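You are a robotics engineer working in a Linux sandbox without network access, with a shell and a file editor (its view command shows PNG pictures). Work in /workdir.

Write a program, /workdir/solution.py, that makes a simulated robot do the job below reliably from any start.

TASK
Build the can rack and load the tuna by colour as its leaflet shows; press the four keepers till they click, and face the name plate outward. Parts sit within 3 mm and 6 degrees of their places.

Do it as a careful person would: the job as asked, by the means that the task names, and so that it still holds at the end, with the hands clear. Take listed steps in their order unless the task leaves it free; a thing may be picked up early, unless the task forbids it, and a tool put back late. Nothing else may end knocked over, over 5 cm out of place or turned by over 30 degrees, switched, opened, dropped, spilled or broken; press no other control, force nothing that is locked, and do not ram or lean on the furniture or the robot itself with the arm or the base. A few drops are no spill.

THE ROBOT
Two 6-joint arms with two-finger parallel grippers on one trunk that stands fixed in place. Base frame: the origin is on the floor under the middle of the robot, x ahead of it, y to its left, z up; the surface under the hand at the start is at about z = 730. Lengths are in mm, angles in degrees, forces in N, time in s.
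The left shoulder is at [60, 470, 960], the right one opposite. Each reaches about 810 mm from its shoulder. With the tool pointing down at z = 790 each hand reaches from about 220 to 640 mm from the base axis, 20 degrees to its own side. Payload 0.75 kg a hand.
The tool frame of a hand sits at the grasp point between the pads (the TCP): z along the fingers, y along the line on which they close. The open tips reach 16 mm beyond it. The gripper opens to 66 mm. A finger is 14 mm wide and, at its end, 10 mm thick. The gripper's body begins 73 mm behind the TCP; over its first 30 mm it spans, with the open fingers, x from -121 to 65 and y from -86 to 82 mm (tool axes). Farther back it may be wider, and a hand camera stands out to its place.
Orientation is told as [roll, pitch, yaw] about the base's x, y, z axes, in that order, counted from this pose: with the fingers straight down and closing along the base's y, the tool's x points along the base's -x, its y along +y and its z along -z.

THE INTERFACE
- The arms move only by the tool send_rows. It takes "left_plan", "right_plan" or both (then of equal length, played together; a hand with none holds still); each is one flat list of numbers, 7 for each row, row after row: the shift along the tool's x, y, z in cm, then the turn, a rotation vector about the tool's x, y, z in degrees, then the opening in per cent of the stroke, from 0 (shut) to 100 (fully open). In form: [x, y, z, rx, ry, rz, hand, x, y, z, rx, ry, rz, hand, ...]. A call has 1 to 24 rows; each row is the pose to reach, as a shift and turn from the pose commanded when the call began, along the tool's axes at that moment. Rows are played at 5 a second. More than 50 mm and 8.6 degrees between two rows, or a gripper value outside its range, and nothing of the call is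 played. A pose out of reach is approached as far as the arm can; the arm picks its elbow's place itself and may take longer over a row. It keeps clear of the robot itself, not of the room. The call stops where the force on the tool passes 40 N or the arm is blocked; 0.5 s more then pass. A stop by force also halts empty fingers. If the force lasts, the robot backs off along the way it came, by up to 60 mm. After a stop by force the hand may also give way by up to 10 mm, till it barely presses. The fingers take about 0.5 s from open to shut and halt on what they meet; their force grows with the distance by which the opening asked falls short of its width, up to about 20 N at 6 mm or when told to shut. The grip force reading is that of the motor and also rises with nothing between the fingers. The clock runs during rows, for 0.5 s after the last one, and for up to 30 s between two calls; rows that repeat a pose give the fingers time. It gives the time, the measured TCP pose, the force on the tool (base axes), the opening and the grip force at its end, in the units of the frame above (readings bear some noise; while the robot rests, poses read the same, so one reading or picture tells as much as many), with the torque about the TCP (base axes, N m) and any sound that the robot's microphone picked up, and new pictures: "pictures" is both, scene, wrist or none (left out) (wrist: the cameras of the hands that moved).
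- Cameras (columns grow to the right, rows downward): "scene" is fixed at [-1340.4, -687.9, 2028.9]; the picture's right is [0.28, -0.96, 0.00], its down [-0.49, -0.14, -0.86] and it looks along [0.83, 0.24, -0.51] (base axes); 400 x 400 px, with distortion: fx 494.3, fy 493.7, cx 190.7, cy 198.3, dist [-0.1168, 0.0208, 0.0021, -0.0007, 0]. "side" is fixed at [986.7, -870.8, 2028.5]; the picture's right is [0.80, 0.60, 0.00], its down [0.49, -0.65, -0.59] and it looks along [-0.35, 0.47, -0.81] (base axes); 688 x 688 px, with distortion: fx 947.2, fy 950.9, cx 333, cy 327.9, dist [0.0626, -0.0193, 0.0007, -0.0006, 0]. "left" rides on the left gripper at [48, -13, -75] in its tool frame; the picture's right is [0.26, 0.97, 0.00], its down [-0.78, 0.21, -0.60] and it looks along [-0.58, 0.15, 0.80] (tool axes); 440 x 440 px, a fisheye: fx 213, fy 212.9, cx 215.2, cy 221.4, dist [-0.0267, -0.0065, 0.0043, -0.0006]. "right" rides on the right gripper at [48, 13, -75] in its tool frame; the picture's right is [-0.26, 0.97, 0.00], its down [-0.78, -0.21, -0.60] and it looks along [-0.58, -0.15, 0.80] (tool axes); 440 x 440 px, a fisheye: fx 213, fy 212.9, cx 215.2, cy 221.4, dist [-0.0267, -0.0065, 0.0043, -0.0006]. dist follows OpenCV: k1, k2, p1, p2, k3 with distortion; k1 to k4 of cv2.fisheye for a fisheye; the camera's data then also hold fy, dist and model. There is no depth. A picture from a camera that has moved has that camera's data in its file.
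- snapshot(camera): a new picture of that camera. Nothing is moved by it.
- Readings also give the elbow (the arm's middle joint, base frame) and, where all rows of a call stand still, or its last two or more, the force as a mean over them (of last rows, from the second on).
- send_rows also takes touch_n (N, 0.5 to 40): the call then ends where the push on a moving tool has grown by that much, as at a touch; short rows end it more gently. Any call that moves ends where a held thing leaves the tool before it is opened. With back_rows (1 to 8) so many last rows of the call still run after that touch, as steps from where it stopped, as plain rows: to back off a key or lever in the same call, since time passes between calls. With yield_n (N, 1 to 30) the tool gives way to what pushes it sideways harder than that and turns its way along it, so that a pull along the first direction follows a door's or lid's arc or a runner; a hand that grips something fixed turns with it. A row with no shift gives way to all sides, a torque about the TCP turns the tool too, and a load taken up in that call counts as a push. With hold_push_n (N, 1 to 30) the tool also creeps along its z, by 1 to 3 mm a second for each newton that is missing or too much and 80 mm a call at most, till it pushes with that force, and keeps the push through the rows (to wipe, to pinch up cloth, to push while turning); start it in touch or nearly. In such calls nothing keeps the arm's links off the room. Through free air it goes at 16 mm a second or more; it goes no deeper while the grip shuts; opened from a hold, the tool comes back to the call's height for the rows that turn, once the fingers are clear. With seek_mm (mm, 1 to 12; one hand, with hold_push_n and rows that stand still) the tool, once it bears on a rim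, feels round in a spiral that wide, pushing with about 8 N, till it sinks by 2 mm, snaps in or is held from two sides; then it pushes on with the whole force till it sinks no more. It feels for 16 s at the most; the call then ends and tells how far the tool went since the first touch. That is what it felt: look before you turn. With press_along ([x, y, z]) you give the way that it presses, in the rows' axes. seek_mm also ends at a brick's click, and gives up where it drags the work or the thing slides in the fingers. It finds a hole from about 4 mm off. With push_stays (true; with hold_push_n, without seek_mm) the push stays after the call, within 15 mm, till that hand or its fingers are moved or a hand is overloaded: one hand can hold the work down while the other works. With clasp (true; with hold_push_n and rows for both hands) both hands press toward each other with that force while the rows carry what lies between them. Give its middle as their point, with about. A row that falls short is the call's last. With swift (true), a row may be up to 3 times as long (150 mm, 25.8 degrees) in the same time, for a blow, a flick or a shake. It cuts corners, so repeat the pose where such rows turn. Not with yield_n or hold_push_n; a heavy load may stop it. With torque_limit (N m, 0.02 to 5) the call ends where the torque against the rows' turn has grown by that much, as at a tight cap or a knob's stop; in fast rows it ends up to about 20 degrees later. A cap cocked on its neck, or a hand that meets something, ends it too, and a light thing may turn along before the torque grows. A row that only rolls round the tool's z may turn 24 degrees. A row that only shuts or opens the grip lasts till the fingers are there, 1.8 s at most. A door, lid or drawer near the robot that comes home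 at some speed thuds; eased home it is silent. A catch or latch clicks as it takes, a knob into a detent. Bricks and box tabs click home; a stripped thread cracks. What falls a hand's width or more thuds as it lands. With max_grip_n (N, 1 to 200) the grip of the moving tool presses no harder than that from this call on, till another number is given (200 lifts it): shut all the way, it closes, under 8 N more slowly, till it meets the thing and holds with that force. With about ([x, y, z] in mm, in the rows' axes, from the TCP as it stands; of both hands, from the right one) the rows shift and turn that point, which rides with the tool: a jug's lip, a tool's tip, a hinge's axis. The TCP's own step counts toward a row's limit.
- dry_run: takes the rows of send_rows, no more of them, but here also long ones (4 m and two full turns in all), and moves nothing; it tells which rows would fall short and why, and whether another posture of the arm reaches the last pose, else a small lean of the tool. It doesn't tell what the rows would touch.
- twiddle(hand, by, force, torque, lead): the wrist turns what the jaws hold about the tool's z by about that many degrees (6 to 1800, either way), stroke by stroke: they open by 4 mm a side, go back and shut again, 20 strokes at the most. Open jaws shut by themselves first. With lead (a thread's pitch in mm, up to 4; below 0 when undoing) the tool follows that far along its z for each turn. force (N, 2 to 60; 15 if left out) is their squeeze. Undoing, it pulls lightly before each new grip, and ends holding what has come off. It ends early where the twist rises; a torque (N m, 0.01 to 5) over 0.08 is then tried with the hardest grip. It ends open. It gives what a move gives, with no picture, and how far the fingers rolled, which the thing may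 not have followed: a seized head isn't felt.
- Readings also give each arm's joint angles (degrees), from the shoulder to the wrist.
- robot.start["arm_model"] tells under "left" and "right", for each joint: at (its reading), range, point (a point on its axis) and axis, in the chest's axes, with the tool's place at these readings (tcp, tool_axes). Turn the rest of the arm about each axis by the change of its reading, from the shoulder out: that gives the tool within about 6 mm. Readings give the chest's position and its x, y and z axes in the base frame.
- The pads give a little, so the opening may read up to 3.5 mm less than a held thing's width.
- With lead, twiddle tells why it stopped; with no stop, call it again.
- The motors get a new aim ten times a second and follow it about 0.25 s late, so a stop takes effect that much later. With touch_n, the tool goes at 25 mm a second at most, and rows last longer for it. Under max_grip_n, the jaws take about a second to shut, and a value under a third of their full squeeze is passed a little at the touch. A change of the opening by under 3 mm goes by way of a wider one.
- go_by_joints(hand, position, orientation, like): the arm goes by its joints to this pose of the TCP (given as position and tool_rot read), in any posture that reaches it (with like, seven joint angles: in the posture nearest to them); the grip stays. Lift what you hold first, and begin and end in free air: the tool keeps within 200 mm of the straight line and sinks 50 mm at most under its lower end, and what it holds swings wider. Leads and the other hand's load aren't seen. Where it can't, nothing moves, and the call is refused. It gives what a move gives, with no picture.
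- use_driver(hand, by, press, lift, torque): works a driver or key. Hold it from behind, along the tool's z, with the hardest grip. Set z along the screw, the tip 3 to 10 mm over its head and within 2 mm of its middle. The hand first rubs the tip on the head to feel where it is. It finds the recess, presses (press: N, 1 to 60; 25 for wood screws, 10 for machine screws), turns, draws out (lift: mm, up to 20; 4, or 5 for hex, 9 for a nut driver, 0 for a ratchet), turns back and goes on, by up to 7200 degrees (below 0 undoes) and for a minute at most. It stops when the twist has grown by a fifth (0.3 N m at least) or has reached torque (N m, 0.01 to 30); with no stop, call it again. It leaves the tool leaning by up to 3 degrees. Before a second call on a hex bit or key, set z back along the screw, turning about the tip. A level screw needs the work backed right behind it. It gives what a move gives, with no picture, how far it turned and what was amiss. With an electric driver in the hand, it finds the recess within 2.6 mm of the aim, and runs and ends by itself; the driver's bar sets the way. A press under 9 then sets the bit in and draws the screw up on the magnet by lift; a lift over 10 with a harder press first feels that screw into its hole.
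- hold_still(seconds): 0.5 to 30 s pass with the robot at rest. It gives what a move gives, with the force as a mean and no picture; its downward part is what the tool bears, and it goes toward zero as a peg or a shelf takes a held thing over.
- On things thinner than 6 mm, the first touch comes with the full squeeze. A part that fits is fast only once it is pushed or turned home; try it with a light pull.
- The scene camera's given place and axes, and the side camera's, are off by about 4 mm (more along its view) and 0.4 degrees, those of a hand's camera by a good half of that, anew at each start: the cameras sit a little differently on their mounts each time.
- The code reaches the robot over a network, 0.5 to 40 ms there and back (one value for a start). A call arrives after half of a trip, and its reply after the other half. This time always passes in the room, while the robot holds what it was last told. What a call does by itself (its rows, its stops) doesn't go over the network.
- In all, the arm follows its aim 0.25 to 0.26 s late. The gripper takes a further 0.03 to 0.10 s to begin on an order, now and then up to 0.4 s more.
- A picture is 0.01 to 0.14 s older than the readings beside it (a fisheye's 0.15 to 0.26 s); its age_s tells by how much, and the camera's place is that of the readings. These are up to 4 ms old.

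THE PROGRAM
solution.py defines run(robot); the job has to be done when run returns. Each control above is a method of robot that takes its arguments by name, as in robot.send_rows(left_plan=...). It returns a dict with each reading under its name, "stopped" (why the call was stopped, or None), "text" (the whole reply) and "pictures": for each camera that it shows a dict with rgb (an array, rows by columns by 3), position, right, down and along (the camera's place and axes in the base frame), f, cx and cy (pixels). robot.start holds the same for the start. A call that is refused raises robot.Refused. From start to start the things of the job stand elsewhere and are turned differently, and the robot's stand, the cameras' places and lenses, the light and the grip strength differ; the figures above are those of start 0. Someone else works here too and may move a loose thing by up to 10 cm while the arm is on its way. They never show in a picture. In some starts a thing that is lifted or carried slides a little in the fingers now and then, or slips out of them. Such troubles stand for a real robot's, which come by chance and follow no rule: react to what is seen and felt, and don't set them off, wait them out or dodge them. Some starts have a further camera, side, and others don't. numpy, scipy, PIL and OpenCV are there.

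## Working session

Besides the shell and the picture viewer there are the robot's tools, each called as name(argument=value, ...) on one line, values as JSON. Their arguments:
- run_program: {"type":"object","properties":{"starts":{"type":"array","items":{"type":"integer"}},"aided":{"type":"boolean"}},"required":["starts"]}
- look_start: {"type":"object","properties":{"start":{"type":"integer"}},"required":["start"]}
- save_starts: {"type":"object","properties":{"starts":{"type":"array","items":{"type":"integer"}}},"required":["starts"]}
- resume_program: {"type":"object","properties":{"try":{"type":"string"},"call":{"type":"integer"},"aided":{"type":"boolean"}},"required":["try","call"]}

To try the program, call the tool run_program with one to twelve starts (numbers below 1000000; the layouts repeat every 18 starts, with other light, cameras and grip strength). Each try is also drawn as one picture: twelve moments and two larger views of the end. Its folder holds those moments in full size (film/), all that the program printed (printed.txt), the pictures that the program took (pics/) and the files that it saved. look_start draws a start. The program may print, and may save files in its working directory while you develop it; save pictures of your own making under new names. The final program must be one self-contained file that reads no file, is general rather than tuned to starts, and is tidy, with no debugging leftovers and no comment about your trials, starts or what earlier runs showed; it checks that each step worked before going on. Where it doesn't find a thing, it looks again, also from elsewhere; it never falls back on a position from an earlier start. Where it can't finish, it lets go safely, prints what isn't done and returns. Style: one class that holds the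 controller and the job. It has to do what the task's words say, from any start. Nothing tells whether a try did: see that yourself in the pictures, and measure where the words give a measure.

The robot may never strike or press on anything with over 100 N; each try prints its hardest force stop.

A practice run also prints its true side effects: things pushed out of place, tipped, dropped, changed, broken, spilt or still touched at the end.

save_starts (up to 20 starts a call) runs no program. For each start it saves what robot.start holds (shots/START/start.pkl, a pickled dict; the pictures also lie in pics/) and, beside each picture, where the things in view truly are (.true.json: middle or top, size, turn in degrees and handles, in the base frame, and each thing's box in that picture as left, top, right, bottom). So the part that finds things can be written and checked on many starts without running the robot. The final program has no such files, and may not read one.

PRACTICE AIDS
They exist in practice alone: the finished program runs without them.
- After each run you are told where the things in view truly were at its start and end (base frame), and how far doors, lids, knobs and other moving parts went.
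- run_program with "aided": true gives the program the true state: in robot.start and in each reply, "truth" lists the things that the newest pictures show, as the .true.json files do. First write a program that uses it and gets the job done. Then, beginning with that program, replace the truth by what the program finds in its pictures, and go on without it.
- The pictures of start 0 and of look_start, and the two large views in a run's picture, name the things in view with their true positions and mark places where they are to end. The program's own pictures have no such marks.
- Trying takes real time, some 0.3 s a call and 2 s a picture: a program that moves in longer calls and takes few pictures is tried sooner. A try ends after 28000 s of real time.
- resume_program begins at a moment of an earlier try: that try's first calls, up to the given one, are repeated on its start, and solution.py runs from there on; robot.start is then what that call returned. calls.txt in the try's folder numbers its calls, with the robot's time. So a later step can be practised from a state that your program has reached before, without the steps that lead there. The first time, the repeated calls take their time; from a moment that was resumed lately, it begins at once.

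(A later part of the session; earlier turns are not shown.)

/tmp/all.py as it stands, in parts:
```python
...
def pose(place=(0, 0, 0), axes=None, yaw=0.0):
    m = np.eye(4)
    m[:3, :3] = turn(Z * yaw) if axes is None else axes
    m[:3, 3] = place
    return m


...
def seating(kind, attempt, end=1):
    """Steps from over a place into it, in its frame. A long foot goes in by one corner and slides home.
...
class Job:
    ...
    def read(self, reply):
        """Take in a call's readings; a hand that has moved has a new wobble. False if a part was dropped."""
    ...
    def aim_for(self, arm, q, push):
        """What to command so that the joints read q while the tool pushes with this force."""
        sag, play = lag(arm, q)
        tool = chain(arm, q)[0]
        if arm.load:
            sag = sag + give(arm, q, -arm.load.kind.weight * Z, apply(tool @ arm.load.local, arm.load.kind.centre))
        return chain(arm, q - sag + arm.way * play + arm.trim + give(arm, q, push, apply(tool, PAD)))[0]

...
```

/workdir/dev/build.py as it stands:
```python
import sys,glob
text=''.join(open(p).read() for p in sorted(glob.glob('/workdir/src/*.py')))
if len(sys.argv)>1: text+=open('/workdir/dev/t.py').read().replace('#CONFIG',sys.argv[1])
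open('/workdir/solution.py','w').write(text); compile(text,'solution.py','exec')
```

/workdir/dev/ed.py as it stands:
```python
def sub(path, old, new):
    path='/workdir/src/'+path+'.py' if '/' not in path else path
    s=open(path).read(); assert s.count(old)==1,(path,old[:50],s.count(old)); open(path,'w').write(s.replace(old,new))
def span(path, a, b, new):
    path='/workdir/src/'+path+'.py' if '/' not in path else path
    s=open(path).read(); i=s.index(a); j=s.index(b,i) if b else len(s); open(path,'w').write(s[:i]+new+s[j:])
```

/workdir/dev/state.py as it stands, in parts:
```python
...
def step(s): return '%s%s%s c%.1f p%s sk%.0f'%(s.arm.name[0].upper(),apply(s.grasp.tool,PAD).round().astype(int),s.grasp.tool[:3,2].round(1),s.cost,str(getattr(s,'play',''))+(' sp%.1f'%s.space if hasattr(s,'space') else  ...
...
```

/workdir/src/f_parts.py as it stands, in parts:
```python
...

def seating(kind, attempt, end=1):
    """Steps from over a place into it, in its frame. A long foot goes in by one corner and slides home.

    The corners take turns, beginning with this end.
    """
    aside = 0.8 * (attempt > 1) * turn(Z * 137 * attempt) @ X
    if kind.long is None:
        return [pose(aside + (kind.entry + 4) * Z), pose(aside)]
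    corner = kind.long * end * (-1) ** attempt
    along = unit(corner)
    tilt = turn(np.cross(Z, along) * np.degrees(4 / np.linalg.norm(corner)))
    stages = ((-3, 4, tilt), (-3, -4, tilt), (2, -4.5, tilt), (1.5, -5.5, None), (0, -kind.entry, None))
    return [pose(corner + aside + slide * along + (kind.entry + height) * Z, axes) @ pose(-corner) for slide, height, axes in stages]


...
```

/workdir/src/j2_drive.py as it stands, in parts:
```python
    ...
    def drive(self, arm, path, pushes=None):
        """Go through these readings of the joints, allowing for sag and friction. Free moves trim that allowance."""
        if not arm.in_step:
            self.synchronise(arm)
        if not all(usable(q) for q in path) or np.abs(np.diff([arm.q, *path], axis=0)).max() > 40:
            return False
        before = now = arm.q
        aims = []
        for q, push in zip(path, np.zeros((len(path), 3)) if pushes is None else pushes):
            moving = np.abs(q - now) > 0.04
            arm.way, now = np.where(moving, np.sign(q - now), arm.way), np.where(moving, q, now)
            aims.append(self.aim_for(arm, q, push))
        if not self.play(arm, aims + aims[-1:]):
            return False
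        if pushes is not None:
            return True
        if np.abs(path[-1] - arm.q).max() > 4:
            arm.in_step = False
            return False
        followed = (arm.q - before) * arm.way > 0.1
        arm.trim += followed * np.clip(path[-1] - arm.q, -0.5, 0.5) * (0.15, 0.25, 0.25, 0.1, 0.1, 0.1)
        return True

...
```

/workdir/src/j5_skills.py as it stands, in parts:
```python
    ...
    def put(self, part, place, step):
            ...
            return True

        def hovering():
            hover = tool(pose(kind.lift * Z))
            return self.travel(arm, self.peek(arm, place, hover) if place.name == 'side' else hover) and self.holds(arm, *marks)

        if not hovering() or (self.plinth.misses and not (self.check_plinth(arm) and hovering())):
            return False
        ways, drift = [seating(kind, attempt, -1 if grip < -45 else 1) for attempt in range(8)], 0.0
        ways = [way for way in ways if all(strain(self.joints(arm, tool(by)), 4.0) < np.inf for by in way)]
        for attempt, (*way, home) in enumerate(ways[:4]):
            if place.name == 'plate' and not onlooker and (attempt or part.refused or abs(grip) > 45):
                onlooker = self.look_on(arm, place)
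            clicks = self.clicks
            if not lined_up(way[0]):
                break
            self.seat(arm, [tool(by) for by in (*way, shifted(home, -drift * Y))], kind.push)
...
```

```bash
cd /workdir; python - <<'E'
import sys; sys.path.insert(0,'dev')
from ed import *
sub('j2_drive','''        """Go through these readings of the joints, allowing for sag and friction. Free moves trim that allowance."""''',
'''        """Go through these readings of the joints, allowing for sag and friction. Free moves trim that allowance.

        A nearly straight arm trails its rows and dips, so there it is given more of them.
        """''')
sub('j2_drive','''        for q, push in zip(path, np.zeros((len(path), 3)) if pushes is None else pushes):
''','''        for last, q, push in zip([arm.q, *path], path, np.zeros((len(path), 3)) if pushes is None else pushes):
''')
sub('j2_drive','''            aims.append(self.aim_for(arm, q, push))
''','''            rows = 1 + int(abs(q[2] - last[2]) / 2.5) * (min(q[2], last[2]) < 28)
            aims += [self.aim_for(arm, stop, push) for stop in np.linspace(last, q, rows + 1)[1:]]
''')
sub('f_parts','def seating(kind, attempt, end=1):','def seating(kind, attempt, end=1, drop=0.0):')
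sub('f_parts','''    The corners take turns, beginning with this end.
''','''    The corners take turns, beginning with this end. `drop` is how far the frame lies above the place.
''')
sub('f_parts','''(1.5, -5.5, None), (0, -kind.entry, None))
    return [pose(corner + aside + slide * along + (kind.entry + height) * Z, axes) @ pose(-corner) for slide, height, axes in stages]''',
'''(1.5, -5.5, None), (0, drop - kind.entry, None))
    return [pose(corner + aside + slide * along + (kind.entry - drop + height) * Z, axes) @ pose(-corner) for slide, height, axes in stages]''')
sub('j5_skills','seating(kind, attempt, -1 if grip < -45 else 1)','seating(kind, attempt, -1 if grip < -45 else 1, step.drop)')
E
python dev/build.py "CAP=130; ONLY=(10,); STATE='/workdir/dev/s1803_10.pkl'"
```

```text
(no output)
```

resume_program(try="018_start1803", call=328, aided=true)

```text
start 1803: the program ran to its end; ended at 988 s after 53 calls; force stops 0; side effects: none; picture: runs/022_start1803/film.png
truly, at the start (base frame, mm): bamboo plinth middle [500.0, 6.0, 752.0], turned 95.0 degrees; stepped side middle [510.0, 301.0, 789.0], turned 180.0 degrees; stepped side middle [562.0, 300.0, 789.0], turned 180.0 degrees; collared rod middle [304.0, 303.0, 759.0], turned -90.0 degrees; collared rod middle [344.0, 302.0, 759.0], turned -90.0 degrees; collared rod middle [384.0, 302.0, 759.0], turned -90.0 degrees; collared rod middle [424.0, 302.0, 759.0], turned -90.0 degrees; small tuna can middle [315.0, -293.0, 778.0], turned 180.0 degrees; small tuna can middle [425.0, -231.0, 778.0], turned 180.0 degrees; small tuna can middle [316.0, -169.0, 778.0], turned 180.0 degrees; small tuna can middle [314.0, -355.0, 778.0], turned 180.0 degrees; small tuna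 can middle [425.0, -293.0, 778.0], turned 180.0 degrees; small tuna can middle [315.0, -231.0, 778.0], turned 180.0 degrees; small tuna can middle [426.0, -169.0, 778.0], turned 180.0 degrees; small tuna can middle [424.0, -355.0, 778.0], turned 180.0 degrees; name plate middle [319.0, 20.0, 764.0], turned -90.0 degrees
truly, at the end (base frame, mm): bamboo plinth middle [499.0, 6.0, 752.0], turned 95.0 degrees; stepped side middle [485.0, 117.0, 793.0], turned 95.0 degrees; stepped side middle [505.0, -106.0, 794.0], turned 95.0 degrees; collared rod middle [480.0, 4.0, 830.0], turned 95.0 degrees; collared rod middle [432.0, 0.0, 830.0], turned -85.0 degrees; collared rod middle [510.0, 8.0, 785.0], turned -85.0 degrees; collared rod middle [558.0, 12.0, 785.0], turned -85.0 degrees; small tuna can middle [315.0, -293.0, 778.0], turned 180.0 degrees; small tuna can middle [425.0, -231.0, 778.0], turned 180.0 degrees; small tuna can middle [316.0, -169.0, 778.0], turned 180.0 degrees; small tuna can middle [314.0, -355.0, 778.0], turned 180.0 degrees; small tuna can middle [425.0, -293.0, 778.0], turned 180.0 degrees; small tuna can middle [315.0, -231.0, 778.0], turned 180.0 degrees; small tuna can middle [426.0, -169.0, 778.0], turned 180.0 degrees; small tuna can middle [424.0, -355.0, 778.0], turned 180.0 degrees; name plate middle [583.0, 14.0, 768.0], turned 95.0 degrees
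done 11 53 cpu 27 wall 182
```

```bash
cd /workdir; r=runs/022_start1803; cp -r $r/pics $r/p; grep -v "^ *0 p0" $r/log.txt | cut -c1-190 | awk '/fill #11/{exit} {print}' | head -70
```

```text
  3 p1    889s   check R plate6 -> True share 0.83 errP (0.5 1.2 0.3) tilt 0
  5 p2    890s   check R plate6 -> True share 0.89 errP (0.5 1.7 0.8) tilt 0
  7 p3    892s   check R plate6 -> True share 0.89 errP (0.4 1.9 0.7) tilt 0
  9 p3    894s   grab plate6 R[(0 25 26)](0.0 0.0 -1.0) c1.9 play22.0 -> True width 1.8
 11 p4    896s   check R plate6 -> True share 0.86 held (0.1 -0.2 0.3 -0.5 0.2 -0.0) errP (1.4 1.9 -0.5) tilt 1
 11 p4    896s  plan [plate6] #10plate -> [R[(0 24 26)](-0.0 -0.0 -1.0) c0.0 play, L[(0 -54 31)](0.0 0.7 -0.8) c6.9 play16, L[(0 -54 31)](0.0 0.7 -0.8) c10.8 play6.0] 
 11 p4    896s  hand_over plate6 L[(0 -54 31)](0.0 0.7 -0.8) c6.9 play16
 14 p5    906s   check R plate6 -> True share 0.75 held (0.2 -0.3 0.6 -0.5 0.3 0.1) errP (-3.7 4.0 -0.4) tilt 88
 17 p6    915s   check L plate6 -> None share 0.75 held (0.2 -0.3 0.6 -0.5 0.3 0.1) errP (-3.7 4.0 -0.1) tilt 88
 19 p7    916s   check L plate6 -> True share 0.65 held (0.1 0.3 1.2 -1.2 0.2 0.0) errP (-2.8 4.4 -1.1) tilt 88
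 21 p8    919s   check L plate6 -> True share 0.62 held (-0.1 0.7 2.4 -3.5 0.2 0.0) errP (-0.3 4.5 -0.9) tilt 88
 24 p8    922s   grab plate6 L[(0 -54 31)](0.0 0.7 -0.8) c6.9 play16 -> True width 1.8
 29 p9    936s   check L plate6 -> None share 0.62 held (0.0 0.0 0.0 0.0 0.0 0.0) errP (0.1 4.3 -1.2) tilt 87
 29 p9    936s  plan [plate6] #10plate -> [L[(0 -56 29)](0.0 0.7 -0.8) c0.0 play, L[(0 -56 29)](0.0 0.7 -0.8) c7.5 play6.0] 
 29 p9    936s  put plate6 #10plate L[(0 -56 29)](0.0 0.7 -0.8) c7.5 play6.0
 32 p10   948s   check L plate6 -> True share 0.67 held (-0.1 -0.2 0.1 -0.1 0.4 0.0) vs place (1.6 -0.6 39.4)(0.4 -0.2 -0.1) errP (-0.6 3.2 3.5) tilt 3
 36 p12   956s   check L plate6 -> True share 0.58 held (-0.3 -5.3 -0.2 3.1 0.1 -0.3) vs place (-0.5 1.2 17.0)(3.3 -0.0 0.6) errP (-0.4 -0.4 0.1) tilt 4
 37 p13   956s   check R plate6 -> True share 0.59 held (-0.3 -5.7 0.4 3.5 0.0 -0.4) vs place (-0.6 1.4 15.9)(2.9 0.0 0.7) errP (0.6 -0.8 -1.0) tilt 4
 39 p14   960s   check L plate6 -> True share 0.50 held (-0.4 -5.7 0.3 3.6 0.1 -0.6) vs place (0.3 2.8 18.6)(3.8 0.3 0.1) errP (-0.3 -1.0 -1.3) tilt 5
 40 p15   960s   check R plate6 -> True share 0.60 held (-0.3 -5.9 0.3 3.3 0.2 -0.6) vs place (0.4 3.2 19.1)(4.2 0.2 0.1) errP (-0.3 -1.3 -0.8) tilt 5
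 41 p15   967s   seat L [5] -> True left (-0.1 0.3 -2.1)F(-3 3 4) push 2
 42 p16   967s   check L plate6 -> None share 0.60 held (-0.3 -5.9 0.2 3.2 0.2 -0.6) vs place (0.3 -0.3 2.7)(-0.1 -0.1 0.0) errP (-0.3 -1.1 -1.2) tilt 1
 43 p17   967s   check R plate6 -> True share 0.67 held (-0.3 -5.9 0.2 3.1 0.1 -0.6) vs place (0.3 -0.2 2.8)(-0.0 -0.1 0.0) errP (-0.3 -1.2 -1.1) tilt 1
 47 p18   973s  check L plate6 -> None share 0.67 vs place (0.2 -0.0 2.8)(-0.0 -0.0 -0.1) errP (-0.2 -1.3 3.0) tilt 0
 51 p19   985s  judge L plate6 -> None OK
```

```bash
cd /workdir; cp -r src old/src022; python -c "import black" 2>&1; python -c "import pyflakes" 2>&1;  awk 'length>120{n++} length>130{m++} length>140{k++} END{print n,m,k}' src/*.py; awk 'length>120{print FILENAME":"FNR":"length}' src/*.py | sed 's/src\///' | tr '\n' ' '
```

```text
Traceback (most recent call last):
  File "<string>", line 1, in <module>
    import black
ModuleNotFoundError: No module named 'black'
Traceback (most recent call last):
  File "<string>", line 1, in <module>
    import pyflakes
ModuleNotFoundError: No module named 'pyflakes'
76 29 11
b_shapes.py:56:127 c_view.py:86:121 c_view.py:181:122 c_view.py:221:126 c_view.py:249:127 c_view.py:287:148 c_view.py:300:132 d_arm.py:74:127 e_hand.py:9:127 e_hand.py:10:127 e_hand.py:32:124 e_hand.py:53:129 f_parts.py:13:128 f_parts.py:23:121 f_parts.py:25:127 f_parts.py:31:122 f_parts.py:69:125 f_parts.py:96:124 f_parts.py:116:169 f_parts.py:151:142 f_parts.py:174:136 f_parts.py:179:238 f_parts.py:195:128 f_parts.py:196:249 f_parts.py:213:169 f_parts.py:232:121 f_parts.py:255:140 j1_belief.py:12:141 j1_belief.py:25:132 j1_belief.py:45:123 j1_belief.py:46:163 j1_belief.py:96:205 j1_belief.py:103:142 j1_belief.py:153:132 j1_belief.py:162:134 j2_drive.py:109:123 j2_drive.py:123:122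 j2_drive.py:135:125 j2_drive.py:141:129 j3_find.py:11:123 j3_find.py:50:139 j3_find.py:56:122 j3_find.py:61:139 j3_find.py:64:139 j3_find.py:70:130 j3_find.py:75:132 j3_find.py:76:127 j3_find.py:104:139 j3_find.py:106:134 j3_find.py:110:129 j3_find.py:126:130 j3_find.py:133:130 j3_find.py:146:130 j3_find.py:154:125 j3_find.py:156:129 j4_plan.py:16:124 j4_plan.py:31:125 j4_plan.py:37:126 j4_plan.py:64:131 j4_plan.py:65:137 j4_plan.py:73:121 j4_plan.py:75:132 j4_plan.py:96:129 j4_plan.py:110:134 j5_skills.py:22:128 j5_skills.py:44:121 j5_skills.py:118:128 j5_skills.py:138:121 j5_skills.py:148:123 j5_skills.py:159:126 j5_skills.py:188:125 j5_skills.py:194:142 j5_skills.py:202:125 j5_skills.py:225:131 j6_job.py:19:135 j6_job.py:68:121 
```

```bash
cd /workdir; cat > dev/wrap.py <<'E'
import ast,glob,io,tokenize,sys
W=120
def whole(): return ''.join(open(p).read() for p in sorted(glob.glob('/workdir/src/*.py')))
def breaks(text):
    """per line: candidate (depth, priority, col, indent)"""
    out={}; stack=[]; toks=list(tokenize.generate_tokens(io.StringIO(text).readline))
    for t,n in zip(toks,toks[1:]):
        if t.type==tokenize.OP and t.string in '([{': stack.append(t.end[1])
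        elif t.type==tokenize.OP and t.string in ')]}': stack.pop()
        if stack and n.start[0]==t.end[0] and n.type not in (tokenize.COMMENT,tokenize.NL):
            pr={'for':0,'if':1,'or':1,'and':1.5,'else':2,'+':3,'-':3.5}.get(n.string) if n.start[1]>t.end[1] else None
            if t.string==',': pr=1.8 if pr is None else pr
            if pr is not None: out.setdefault(t.end[0],[]).append((len(stack),pr,n.start[1],stack[-1]))
    return out
before=ast.dump(ast.parse(whole())); files=sorted(glob.glob('/workdir/src/*.py')); skip=set()
while True:
    text=whole(); B=breaks(text); base=0; done=True
    for p in files:
        lines=open(p).read().split('\n')
        for i,l in enumerate(lines):
            if len(l)>W and l not in skip:
                c=[(d+0.3*pr+ind/40-col/200,col,ind) for d,pr,col,ind in B.get(base+i+1,[]) if col<=W+1 and col-ind>18 and ind<62 and (ind+len(l)-col<=W or len(l)>160) and len(l)-col>8]
                if not c: skip.add(l); continue
                _,col,ind=min(c); lines[i:i+1]=[l[:col].rstrip(),' '*ind+l[col:]]; open(p,'w').write('\n'.join(lines)); done=False; break
        if not done: break
        base+=len(lines)-1
    if done: break
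assert ast.dump(ast.parse(whole()))==before
E
python dev/wrap.py; diff -r old/src022 src | grep '^>' | cut -c3- ; echo ======; awk 'length>120{print FILENAME":"FNR":"$0}' src/*.py | sed 's/src\///'
```

```text
    inside = (beside @ shape.planes[:, None, :, :3].transpose(0, 1, 3, 2)
              + shape.planes[:, None, None, :, 3] < 0).all(axis=-1)
    votes = {name: np.mean((np.abs(wrap(hue - middle)) < 20) & (tint > least))
             for name, (middle, least) in HUES.items()}
    return Record(at=at, share=share, seen=4 * weight.sum(), cov=np.linalg.inv(info),
                  merit=share - 0.003 * off @ stiff @ off,
        score = np.concatenate([contrast(view, shape.look, image, edges[:96], camera, laid(tried[k:k + 5000]))
                                for k in range(0, len(tried), 5000)])
    covered = np.all([hidden(edges[:, :4].sum(axis=1) - edges[:, 1] - eye, [(shape, shifted(rest, -eye))])
                      for eye in eyes], axis=0)
    elbow, wrist, tip = (np.cross(place - origins, directions)[:, 2] / 1000
                         for place in (origins[2], origins[4], tool[:3, 3]))
    + [(-17, 4, -30), (-17, 21, -30), (18, 4, -30), (18, 21, -30), (-27, 6, -57), (-27, 25, -57), (24, 6, -57),
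       (24, 26, -57)],
    [(x, t, z) for t in (5.5, 27)
     for x, z in ((19, -38), (29, -51), (31, -57), (29, -63), (24, -76), (-22, -76), (-27, -57))])
            add_line(shape, finger(a, width, side), finger(b, width, side), X - Z, X - Z,
                     np.multiply(bright, (1, side, 1)))
    for low, high in (((-27, -80, -105), (31, 80, -60)), ((-120, -26, -148), (24, 26, -97)),
                      ((-38, -38, -235), (38, 38, -100))):
        name=name, shape=shape, tracked=shape, rests=[pose(Z * height, turn(by)) for by, height in rests], count=1,
                  stand=None,
    return add_solid(shape, [(x, y, z) for x, z in ((200, -MAT), (355, 260), (400, 260), (400, -MAT))
                             for y in (-185, 250)])
    kind = new_kind('side', shape, [(0 * Z, 4), (X * 90, 6), (X * -90, 6)], count=2, weight=0.8, long=78 * X,
                    ends=78 * X, push=4.0, entry=GROOVE, taking=skews(16, 2.5),
    kind = new_kind('keeper', shape, [(0 * Z, 12), (X * 90, 9.2), (X * 180, 11)], count=4, doubt=(4.0, 6.0), paint=0.65,
                    match=0.36, push=3.0,
    panel = np.array([(-1.5, -PANEL[0], PANEL[1]), (-1.5, -PANEL[0], PANEL[2]), (-1.5, PANEL[0], PANEL[2]),
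                      (-1.5, PANEL[0], PANEL[1])])
    kind = new_kind('plate', shape, [(0 * Z, 4), (Y * 90, 1.5), (Y * -90, 1.5)], centre=18 * Z, label=label,
                    colours={'navy': -X, 'white': X}, twins=HALF_TURNS, paint=0.3, long=60 * Y, ends=60 * Y, entry=SLOT,
                    setting=skews(drops=(0, 5)),
    label = np.array([[31.8 * out + y * Y, out] for out in (turn(Y * a) @ X for a in range(0, 360, 6))
                      for y in (-9, -3, 3, 9)])
    kind = new_kind('can', shape, [(0 * Z, 36.7), (0 * Z, 32.5), (X * 90, 16.5)], count=8,
                    colours=dict.fromkeys(HUES, 0 * X), sure=0.75, setting=skews(18, 0.45, drops=(0, 3, 6)),
                    label=label, weight=1.0, lift=45.0, entry=22.0, push=0.5, rolls=True,
    places = [Record(number=number, name=name, colour=colour, local=pose(at), base=None, part=None, unlatched=False)
              for number, (name, colour, at) in enumerate(places)]
    return [pose(corner + aside + slide * along + (kind.entry - drop + height) * Z, axes) @ pose(-corner)
            for slide, height, axes in stages]
ROUND = [((x, y), tilt, heading) for tilt, heading in ((25, -40), (10, 0), (30, 40)) for y in (0, -240, -460, 240, 440)
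         for x in (-100, 100)]
        self.kinds = {kind.name: kind for kind in (plinth_kind(), side_kind(), rod_kind(), can_kind(), keeper_kind(),
                                                   plate_kind())}
        vars(arm).update(slot=self.allot(WOBBLE), joint_slot=self.allot(JOINT_ERROR), local=np.eye(4),
                         offsets=np.zeros(6),
                         q=angles(arm, tool_pose(start, name)), way=np.zeros(6), trim=np.zeros(6), aim=None,
                         in_step=False, readings=start[name + '_joint angles'],
        part = Record(slot=self.allot(np.zeros(6)), kind=kind, shape=kind.tracked, colour=None, place=None, share=0.0,
                      misses=0, failures=0, tried=[], inspected=False, lost=False, handled=False, home=None)
        return [(body.shape, self.where(body))
                for body in self.fixtures + self.parts if body not in skipped and body.parent not in self.arms]
                self.loosen(part, np.multiply(shift, (1, 1, 0.5)), np.multiply(angle, (0.3, 0.3, 0.4)),
                            pose(self.where(part)[:3, 3]))
        return np.vstack([balls, moved(self.hand_at(arm, q) @ arm.load.local,
                                       arm.load.kind.balls)]) if arm.load else balls
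            return np.array([room(balls, things), 0.6 * apart(balls, other),
                             min(balls[:, 2] - balls[:, 3]) - TABLE - 75])
            return [[]] + [[stop] for stop in stops + [q + by * up for by in (6, 12, 20, 32)]
                           if np.abs(stop - q).max() < 45]
        vias += [[q + 15 * up + self.random.normal(size=6) * (12, 10, 15, 15, 15, 15) for q in (arm.q, goal)]
                 for _ in range(60)]
                tool = pose(target - distance * axes[:, 2],
                            axes @ turn(Z * roll) @ turn(Y * 12)) @ pose(-arm.mount[:3, 3])
        things += [(stand.shape, self.where(stand))
                   for stand in self.fixtures if stand.parent in others and stand.parent.kind is not kind]
        unknown = masked(view, [(part.shape, inv(camera) @ self.where(part))
                                for part in self.parts if part.kind.grasps and not part.lost])
            for rough, twin in itertools.product(sweep(unknown, kind.shape, rest, camera, floor, 2 * kind.count + 8,
                                                       tumbled), kind.twins):
                    fit.at = pose((*fit.at[:2, 3], rough[2, 3]),
                                  turn(Z * yaw_of(fit.at[:3, :3] @ rough[:3, :3].T)) @ rough[:3, :3])
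            plain = seen is False and in_view(view, part.shape, at,
                                              self.screens(view.arm, part)) > 0.8 and np.linalg.norm(at[:3, 3]) < 340
            if part.misses >= 2 and not (part.place or part.lost
                                         or part.parent in self.arms) and part not in (self.plinth, self.mat):
        self.mat = self.add_part(mat_kind(), pose((*self.where(self.plinth)[:2, 3], TABLE + MAT)), (35, 20, 0.5),
                                 (0.1, 0.1, 1.5))
        return [self.kinds[name] for name in names
                if sum(part.kind.name == name for part in self.parts) < self.kinds[name].count]
        looks = [(110 + 1.4 * kind.shape.radius, 30, 0),
                 (280, 10, 0)] + [(280, 30, -50), (280, 30, 50), (380, 10, 0)] * part.lost
                        best = Record(cost=total, arm=arm, part=part, grasp=grasp, symmetry=kind.symmetries[k[0]],
                                      play=play,
        held, best = moved(given.tool, np.vstack([hand_balls(round(given.width + play))
                                                  for play in (0, 12)])), Record(cost=np.inf)
        taking = np.vstack([moved(pose(-back * Z), hand_balls(round(taken.width + play)))
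                            for back, play in ((0, 0), (0, 16), (20, 16))])
                balls = [self.balls(giver, qs[0][k], OPEN), self.balls(taker, qs[1][k], OPEN),
                         moved(ats[k], kind.balls)]
                    best = Record(cost=cost, arm=taker, grasp=taken, symmetry=kind.symmetries[n], play=16,
                                  tool=grips[n], at=ats[k])
                      self.stations(arm, part, self.where(part), kind.grasps, kind.taking
                                    if part in stood else LOOSE, lenience)]
            heapq.heappush(queue, (sum(step.cost for step in chain) + PASS * pending + hope, next(order), chain, arm,
                                   grasp, pending))
        near = next(back for back in range(4, 200, 4)
                    if room(moved(tool(back), hand_balls(0)[:66]), [(part.shape, first)]) > 5)
        self.believe(part, arm, hand @ squared(inv(hand) @ at, grasp.tool), (1.5, 0.4, 1.5), (1, 2, 1),
                     hand @ pose(PAD))
            return self.travel(arm, self.peek(arm, place, hover)
                               if place.name == 'side' else hover) and self.holds(arm, *marks)
            sunk = self.height(part, place) < min(3 + step.drop + 1.5 * attempt,
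                                                  8) and abs(aside) < 1.1 + 0.25 * attempt
        return (view and self.observe(view, self.plinth)
                and self.plinth.share > 0.55) or self.find_plinth(middle) is not None
        spots = sorted(self.mat.kind.spots[::3],
                       key=lambda spot: np.linalg.norm(apply(mat, spot) - self.where(part)[:3, 3]))
        return (np.abs(shift) < (3.5, 1.9 + leeway if place.name == 'can' else 2.8,
                                 3.5)).all() and np.linalg.norm(angle) < 5
        steps = [step for arm in self.arms
                 for step in self.stations(arm, part, self.goal(place), part.kind.presses, skews(), 3.0)]
        return [part for part in parts
                if part.parent in self.arms] or [part for part in parts if not part.place and part.failures < 9]
======
c_view.py:182:        hit[:, ~signed] = 0.5 * np.maximum(hit[:, ~signed], maps[bins[~signed] - BINS // 2, r[:, ~signed], c[:, ~signed]])
c_view.py:251:    """Rough poses, best first, in which the shape may rest like this anywhere in the view; if tumbled, aslant on other things.
f_parts.py:13:    """Ways to depart from a pose, as rows: degrees away from the shoulder, about the tool's x and z, mm higher up, the cost."""
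f_parts.py:23:    """A sort of part. `rests` are its ways to lie, as a turn and the height of its origin; the first is on its stand."""
f_parts.py:32:        lift=32.0, entry=12.0, push=2.0,  # how high it clears its stand and its place; how deep it sinks in, and how hard
f_parts.py:70:    """The grooves help to find it from afar. Close by they look like a held side's shadow, so it is tracked without them."""
f_parts.py:243:    """Where the origin of a part at this pose comes to lie when it is let go: a tilted can rights itself on its foot."""
j1_belief.py:159:        While its fit is poor, each of the slacks (mm, degrees) is tried by which it may have slid, in the fingers or where it lies.
j3_find.py:58:        """Fits, best first, of parts of this kind that the view shows whole: 'standing', 'lying' any way or 'tumbled'."""
j3_find.py:74:                if fit.seen < kind.least or fit.paint < kind.paint or fit.weakest < 0.3 or (kind.name == 'rod' and not fit.whole):
j3_find.py:81:                if fit.merit > kind.sure + 0.07 * tumbled + 0.2 * (fit.colour == 'white') and (fit.colour or not kind.colours):
j3_find.py:117:        """Look for the plinth round this place; what stands on it is believed to go with it. The view that shows it, or None."""
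j3_find.py:164:                found = found or self.discover(view, kind, 'tumbled') if part.lost and part.handled and number < 4 else found
j3_find.py:166:                for new in sorted(found, key=lambda new: np.linalg.norm(apply(self.where(new), kind.shape.middle) - target))[:1]:
j4_plan.py:16:        costs = strain(qs, lenience + np.array([0, 2, 2])).max(axis=-1) + 0.002 * np.abs(qs[..., 0, :] - arm.q).max(axis=-1)
j4_plan.py:38:        """How much wider than the width the hand can be opened at these postures; the room that is left; the hand's balls."""
j5_skills.py:152:        """Straight over its groove a side hides the plinth's edge. A tool pose beside that one which leaves it in view."""
j5_skills.py:200:                if self.travel(arm, shifted(at, (kind.lift + 5) * Z) @ step.tool) and self.seat(arm, [stop @ step.tool for stop in way], 1.0):
j6_job.py:69:        """Look at the rack from both sides; a part that was seen amiss and never in its place is counted as not done."""
```

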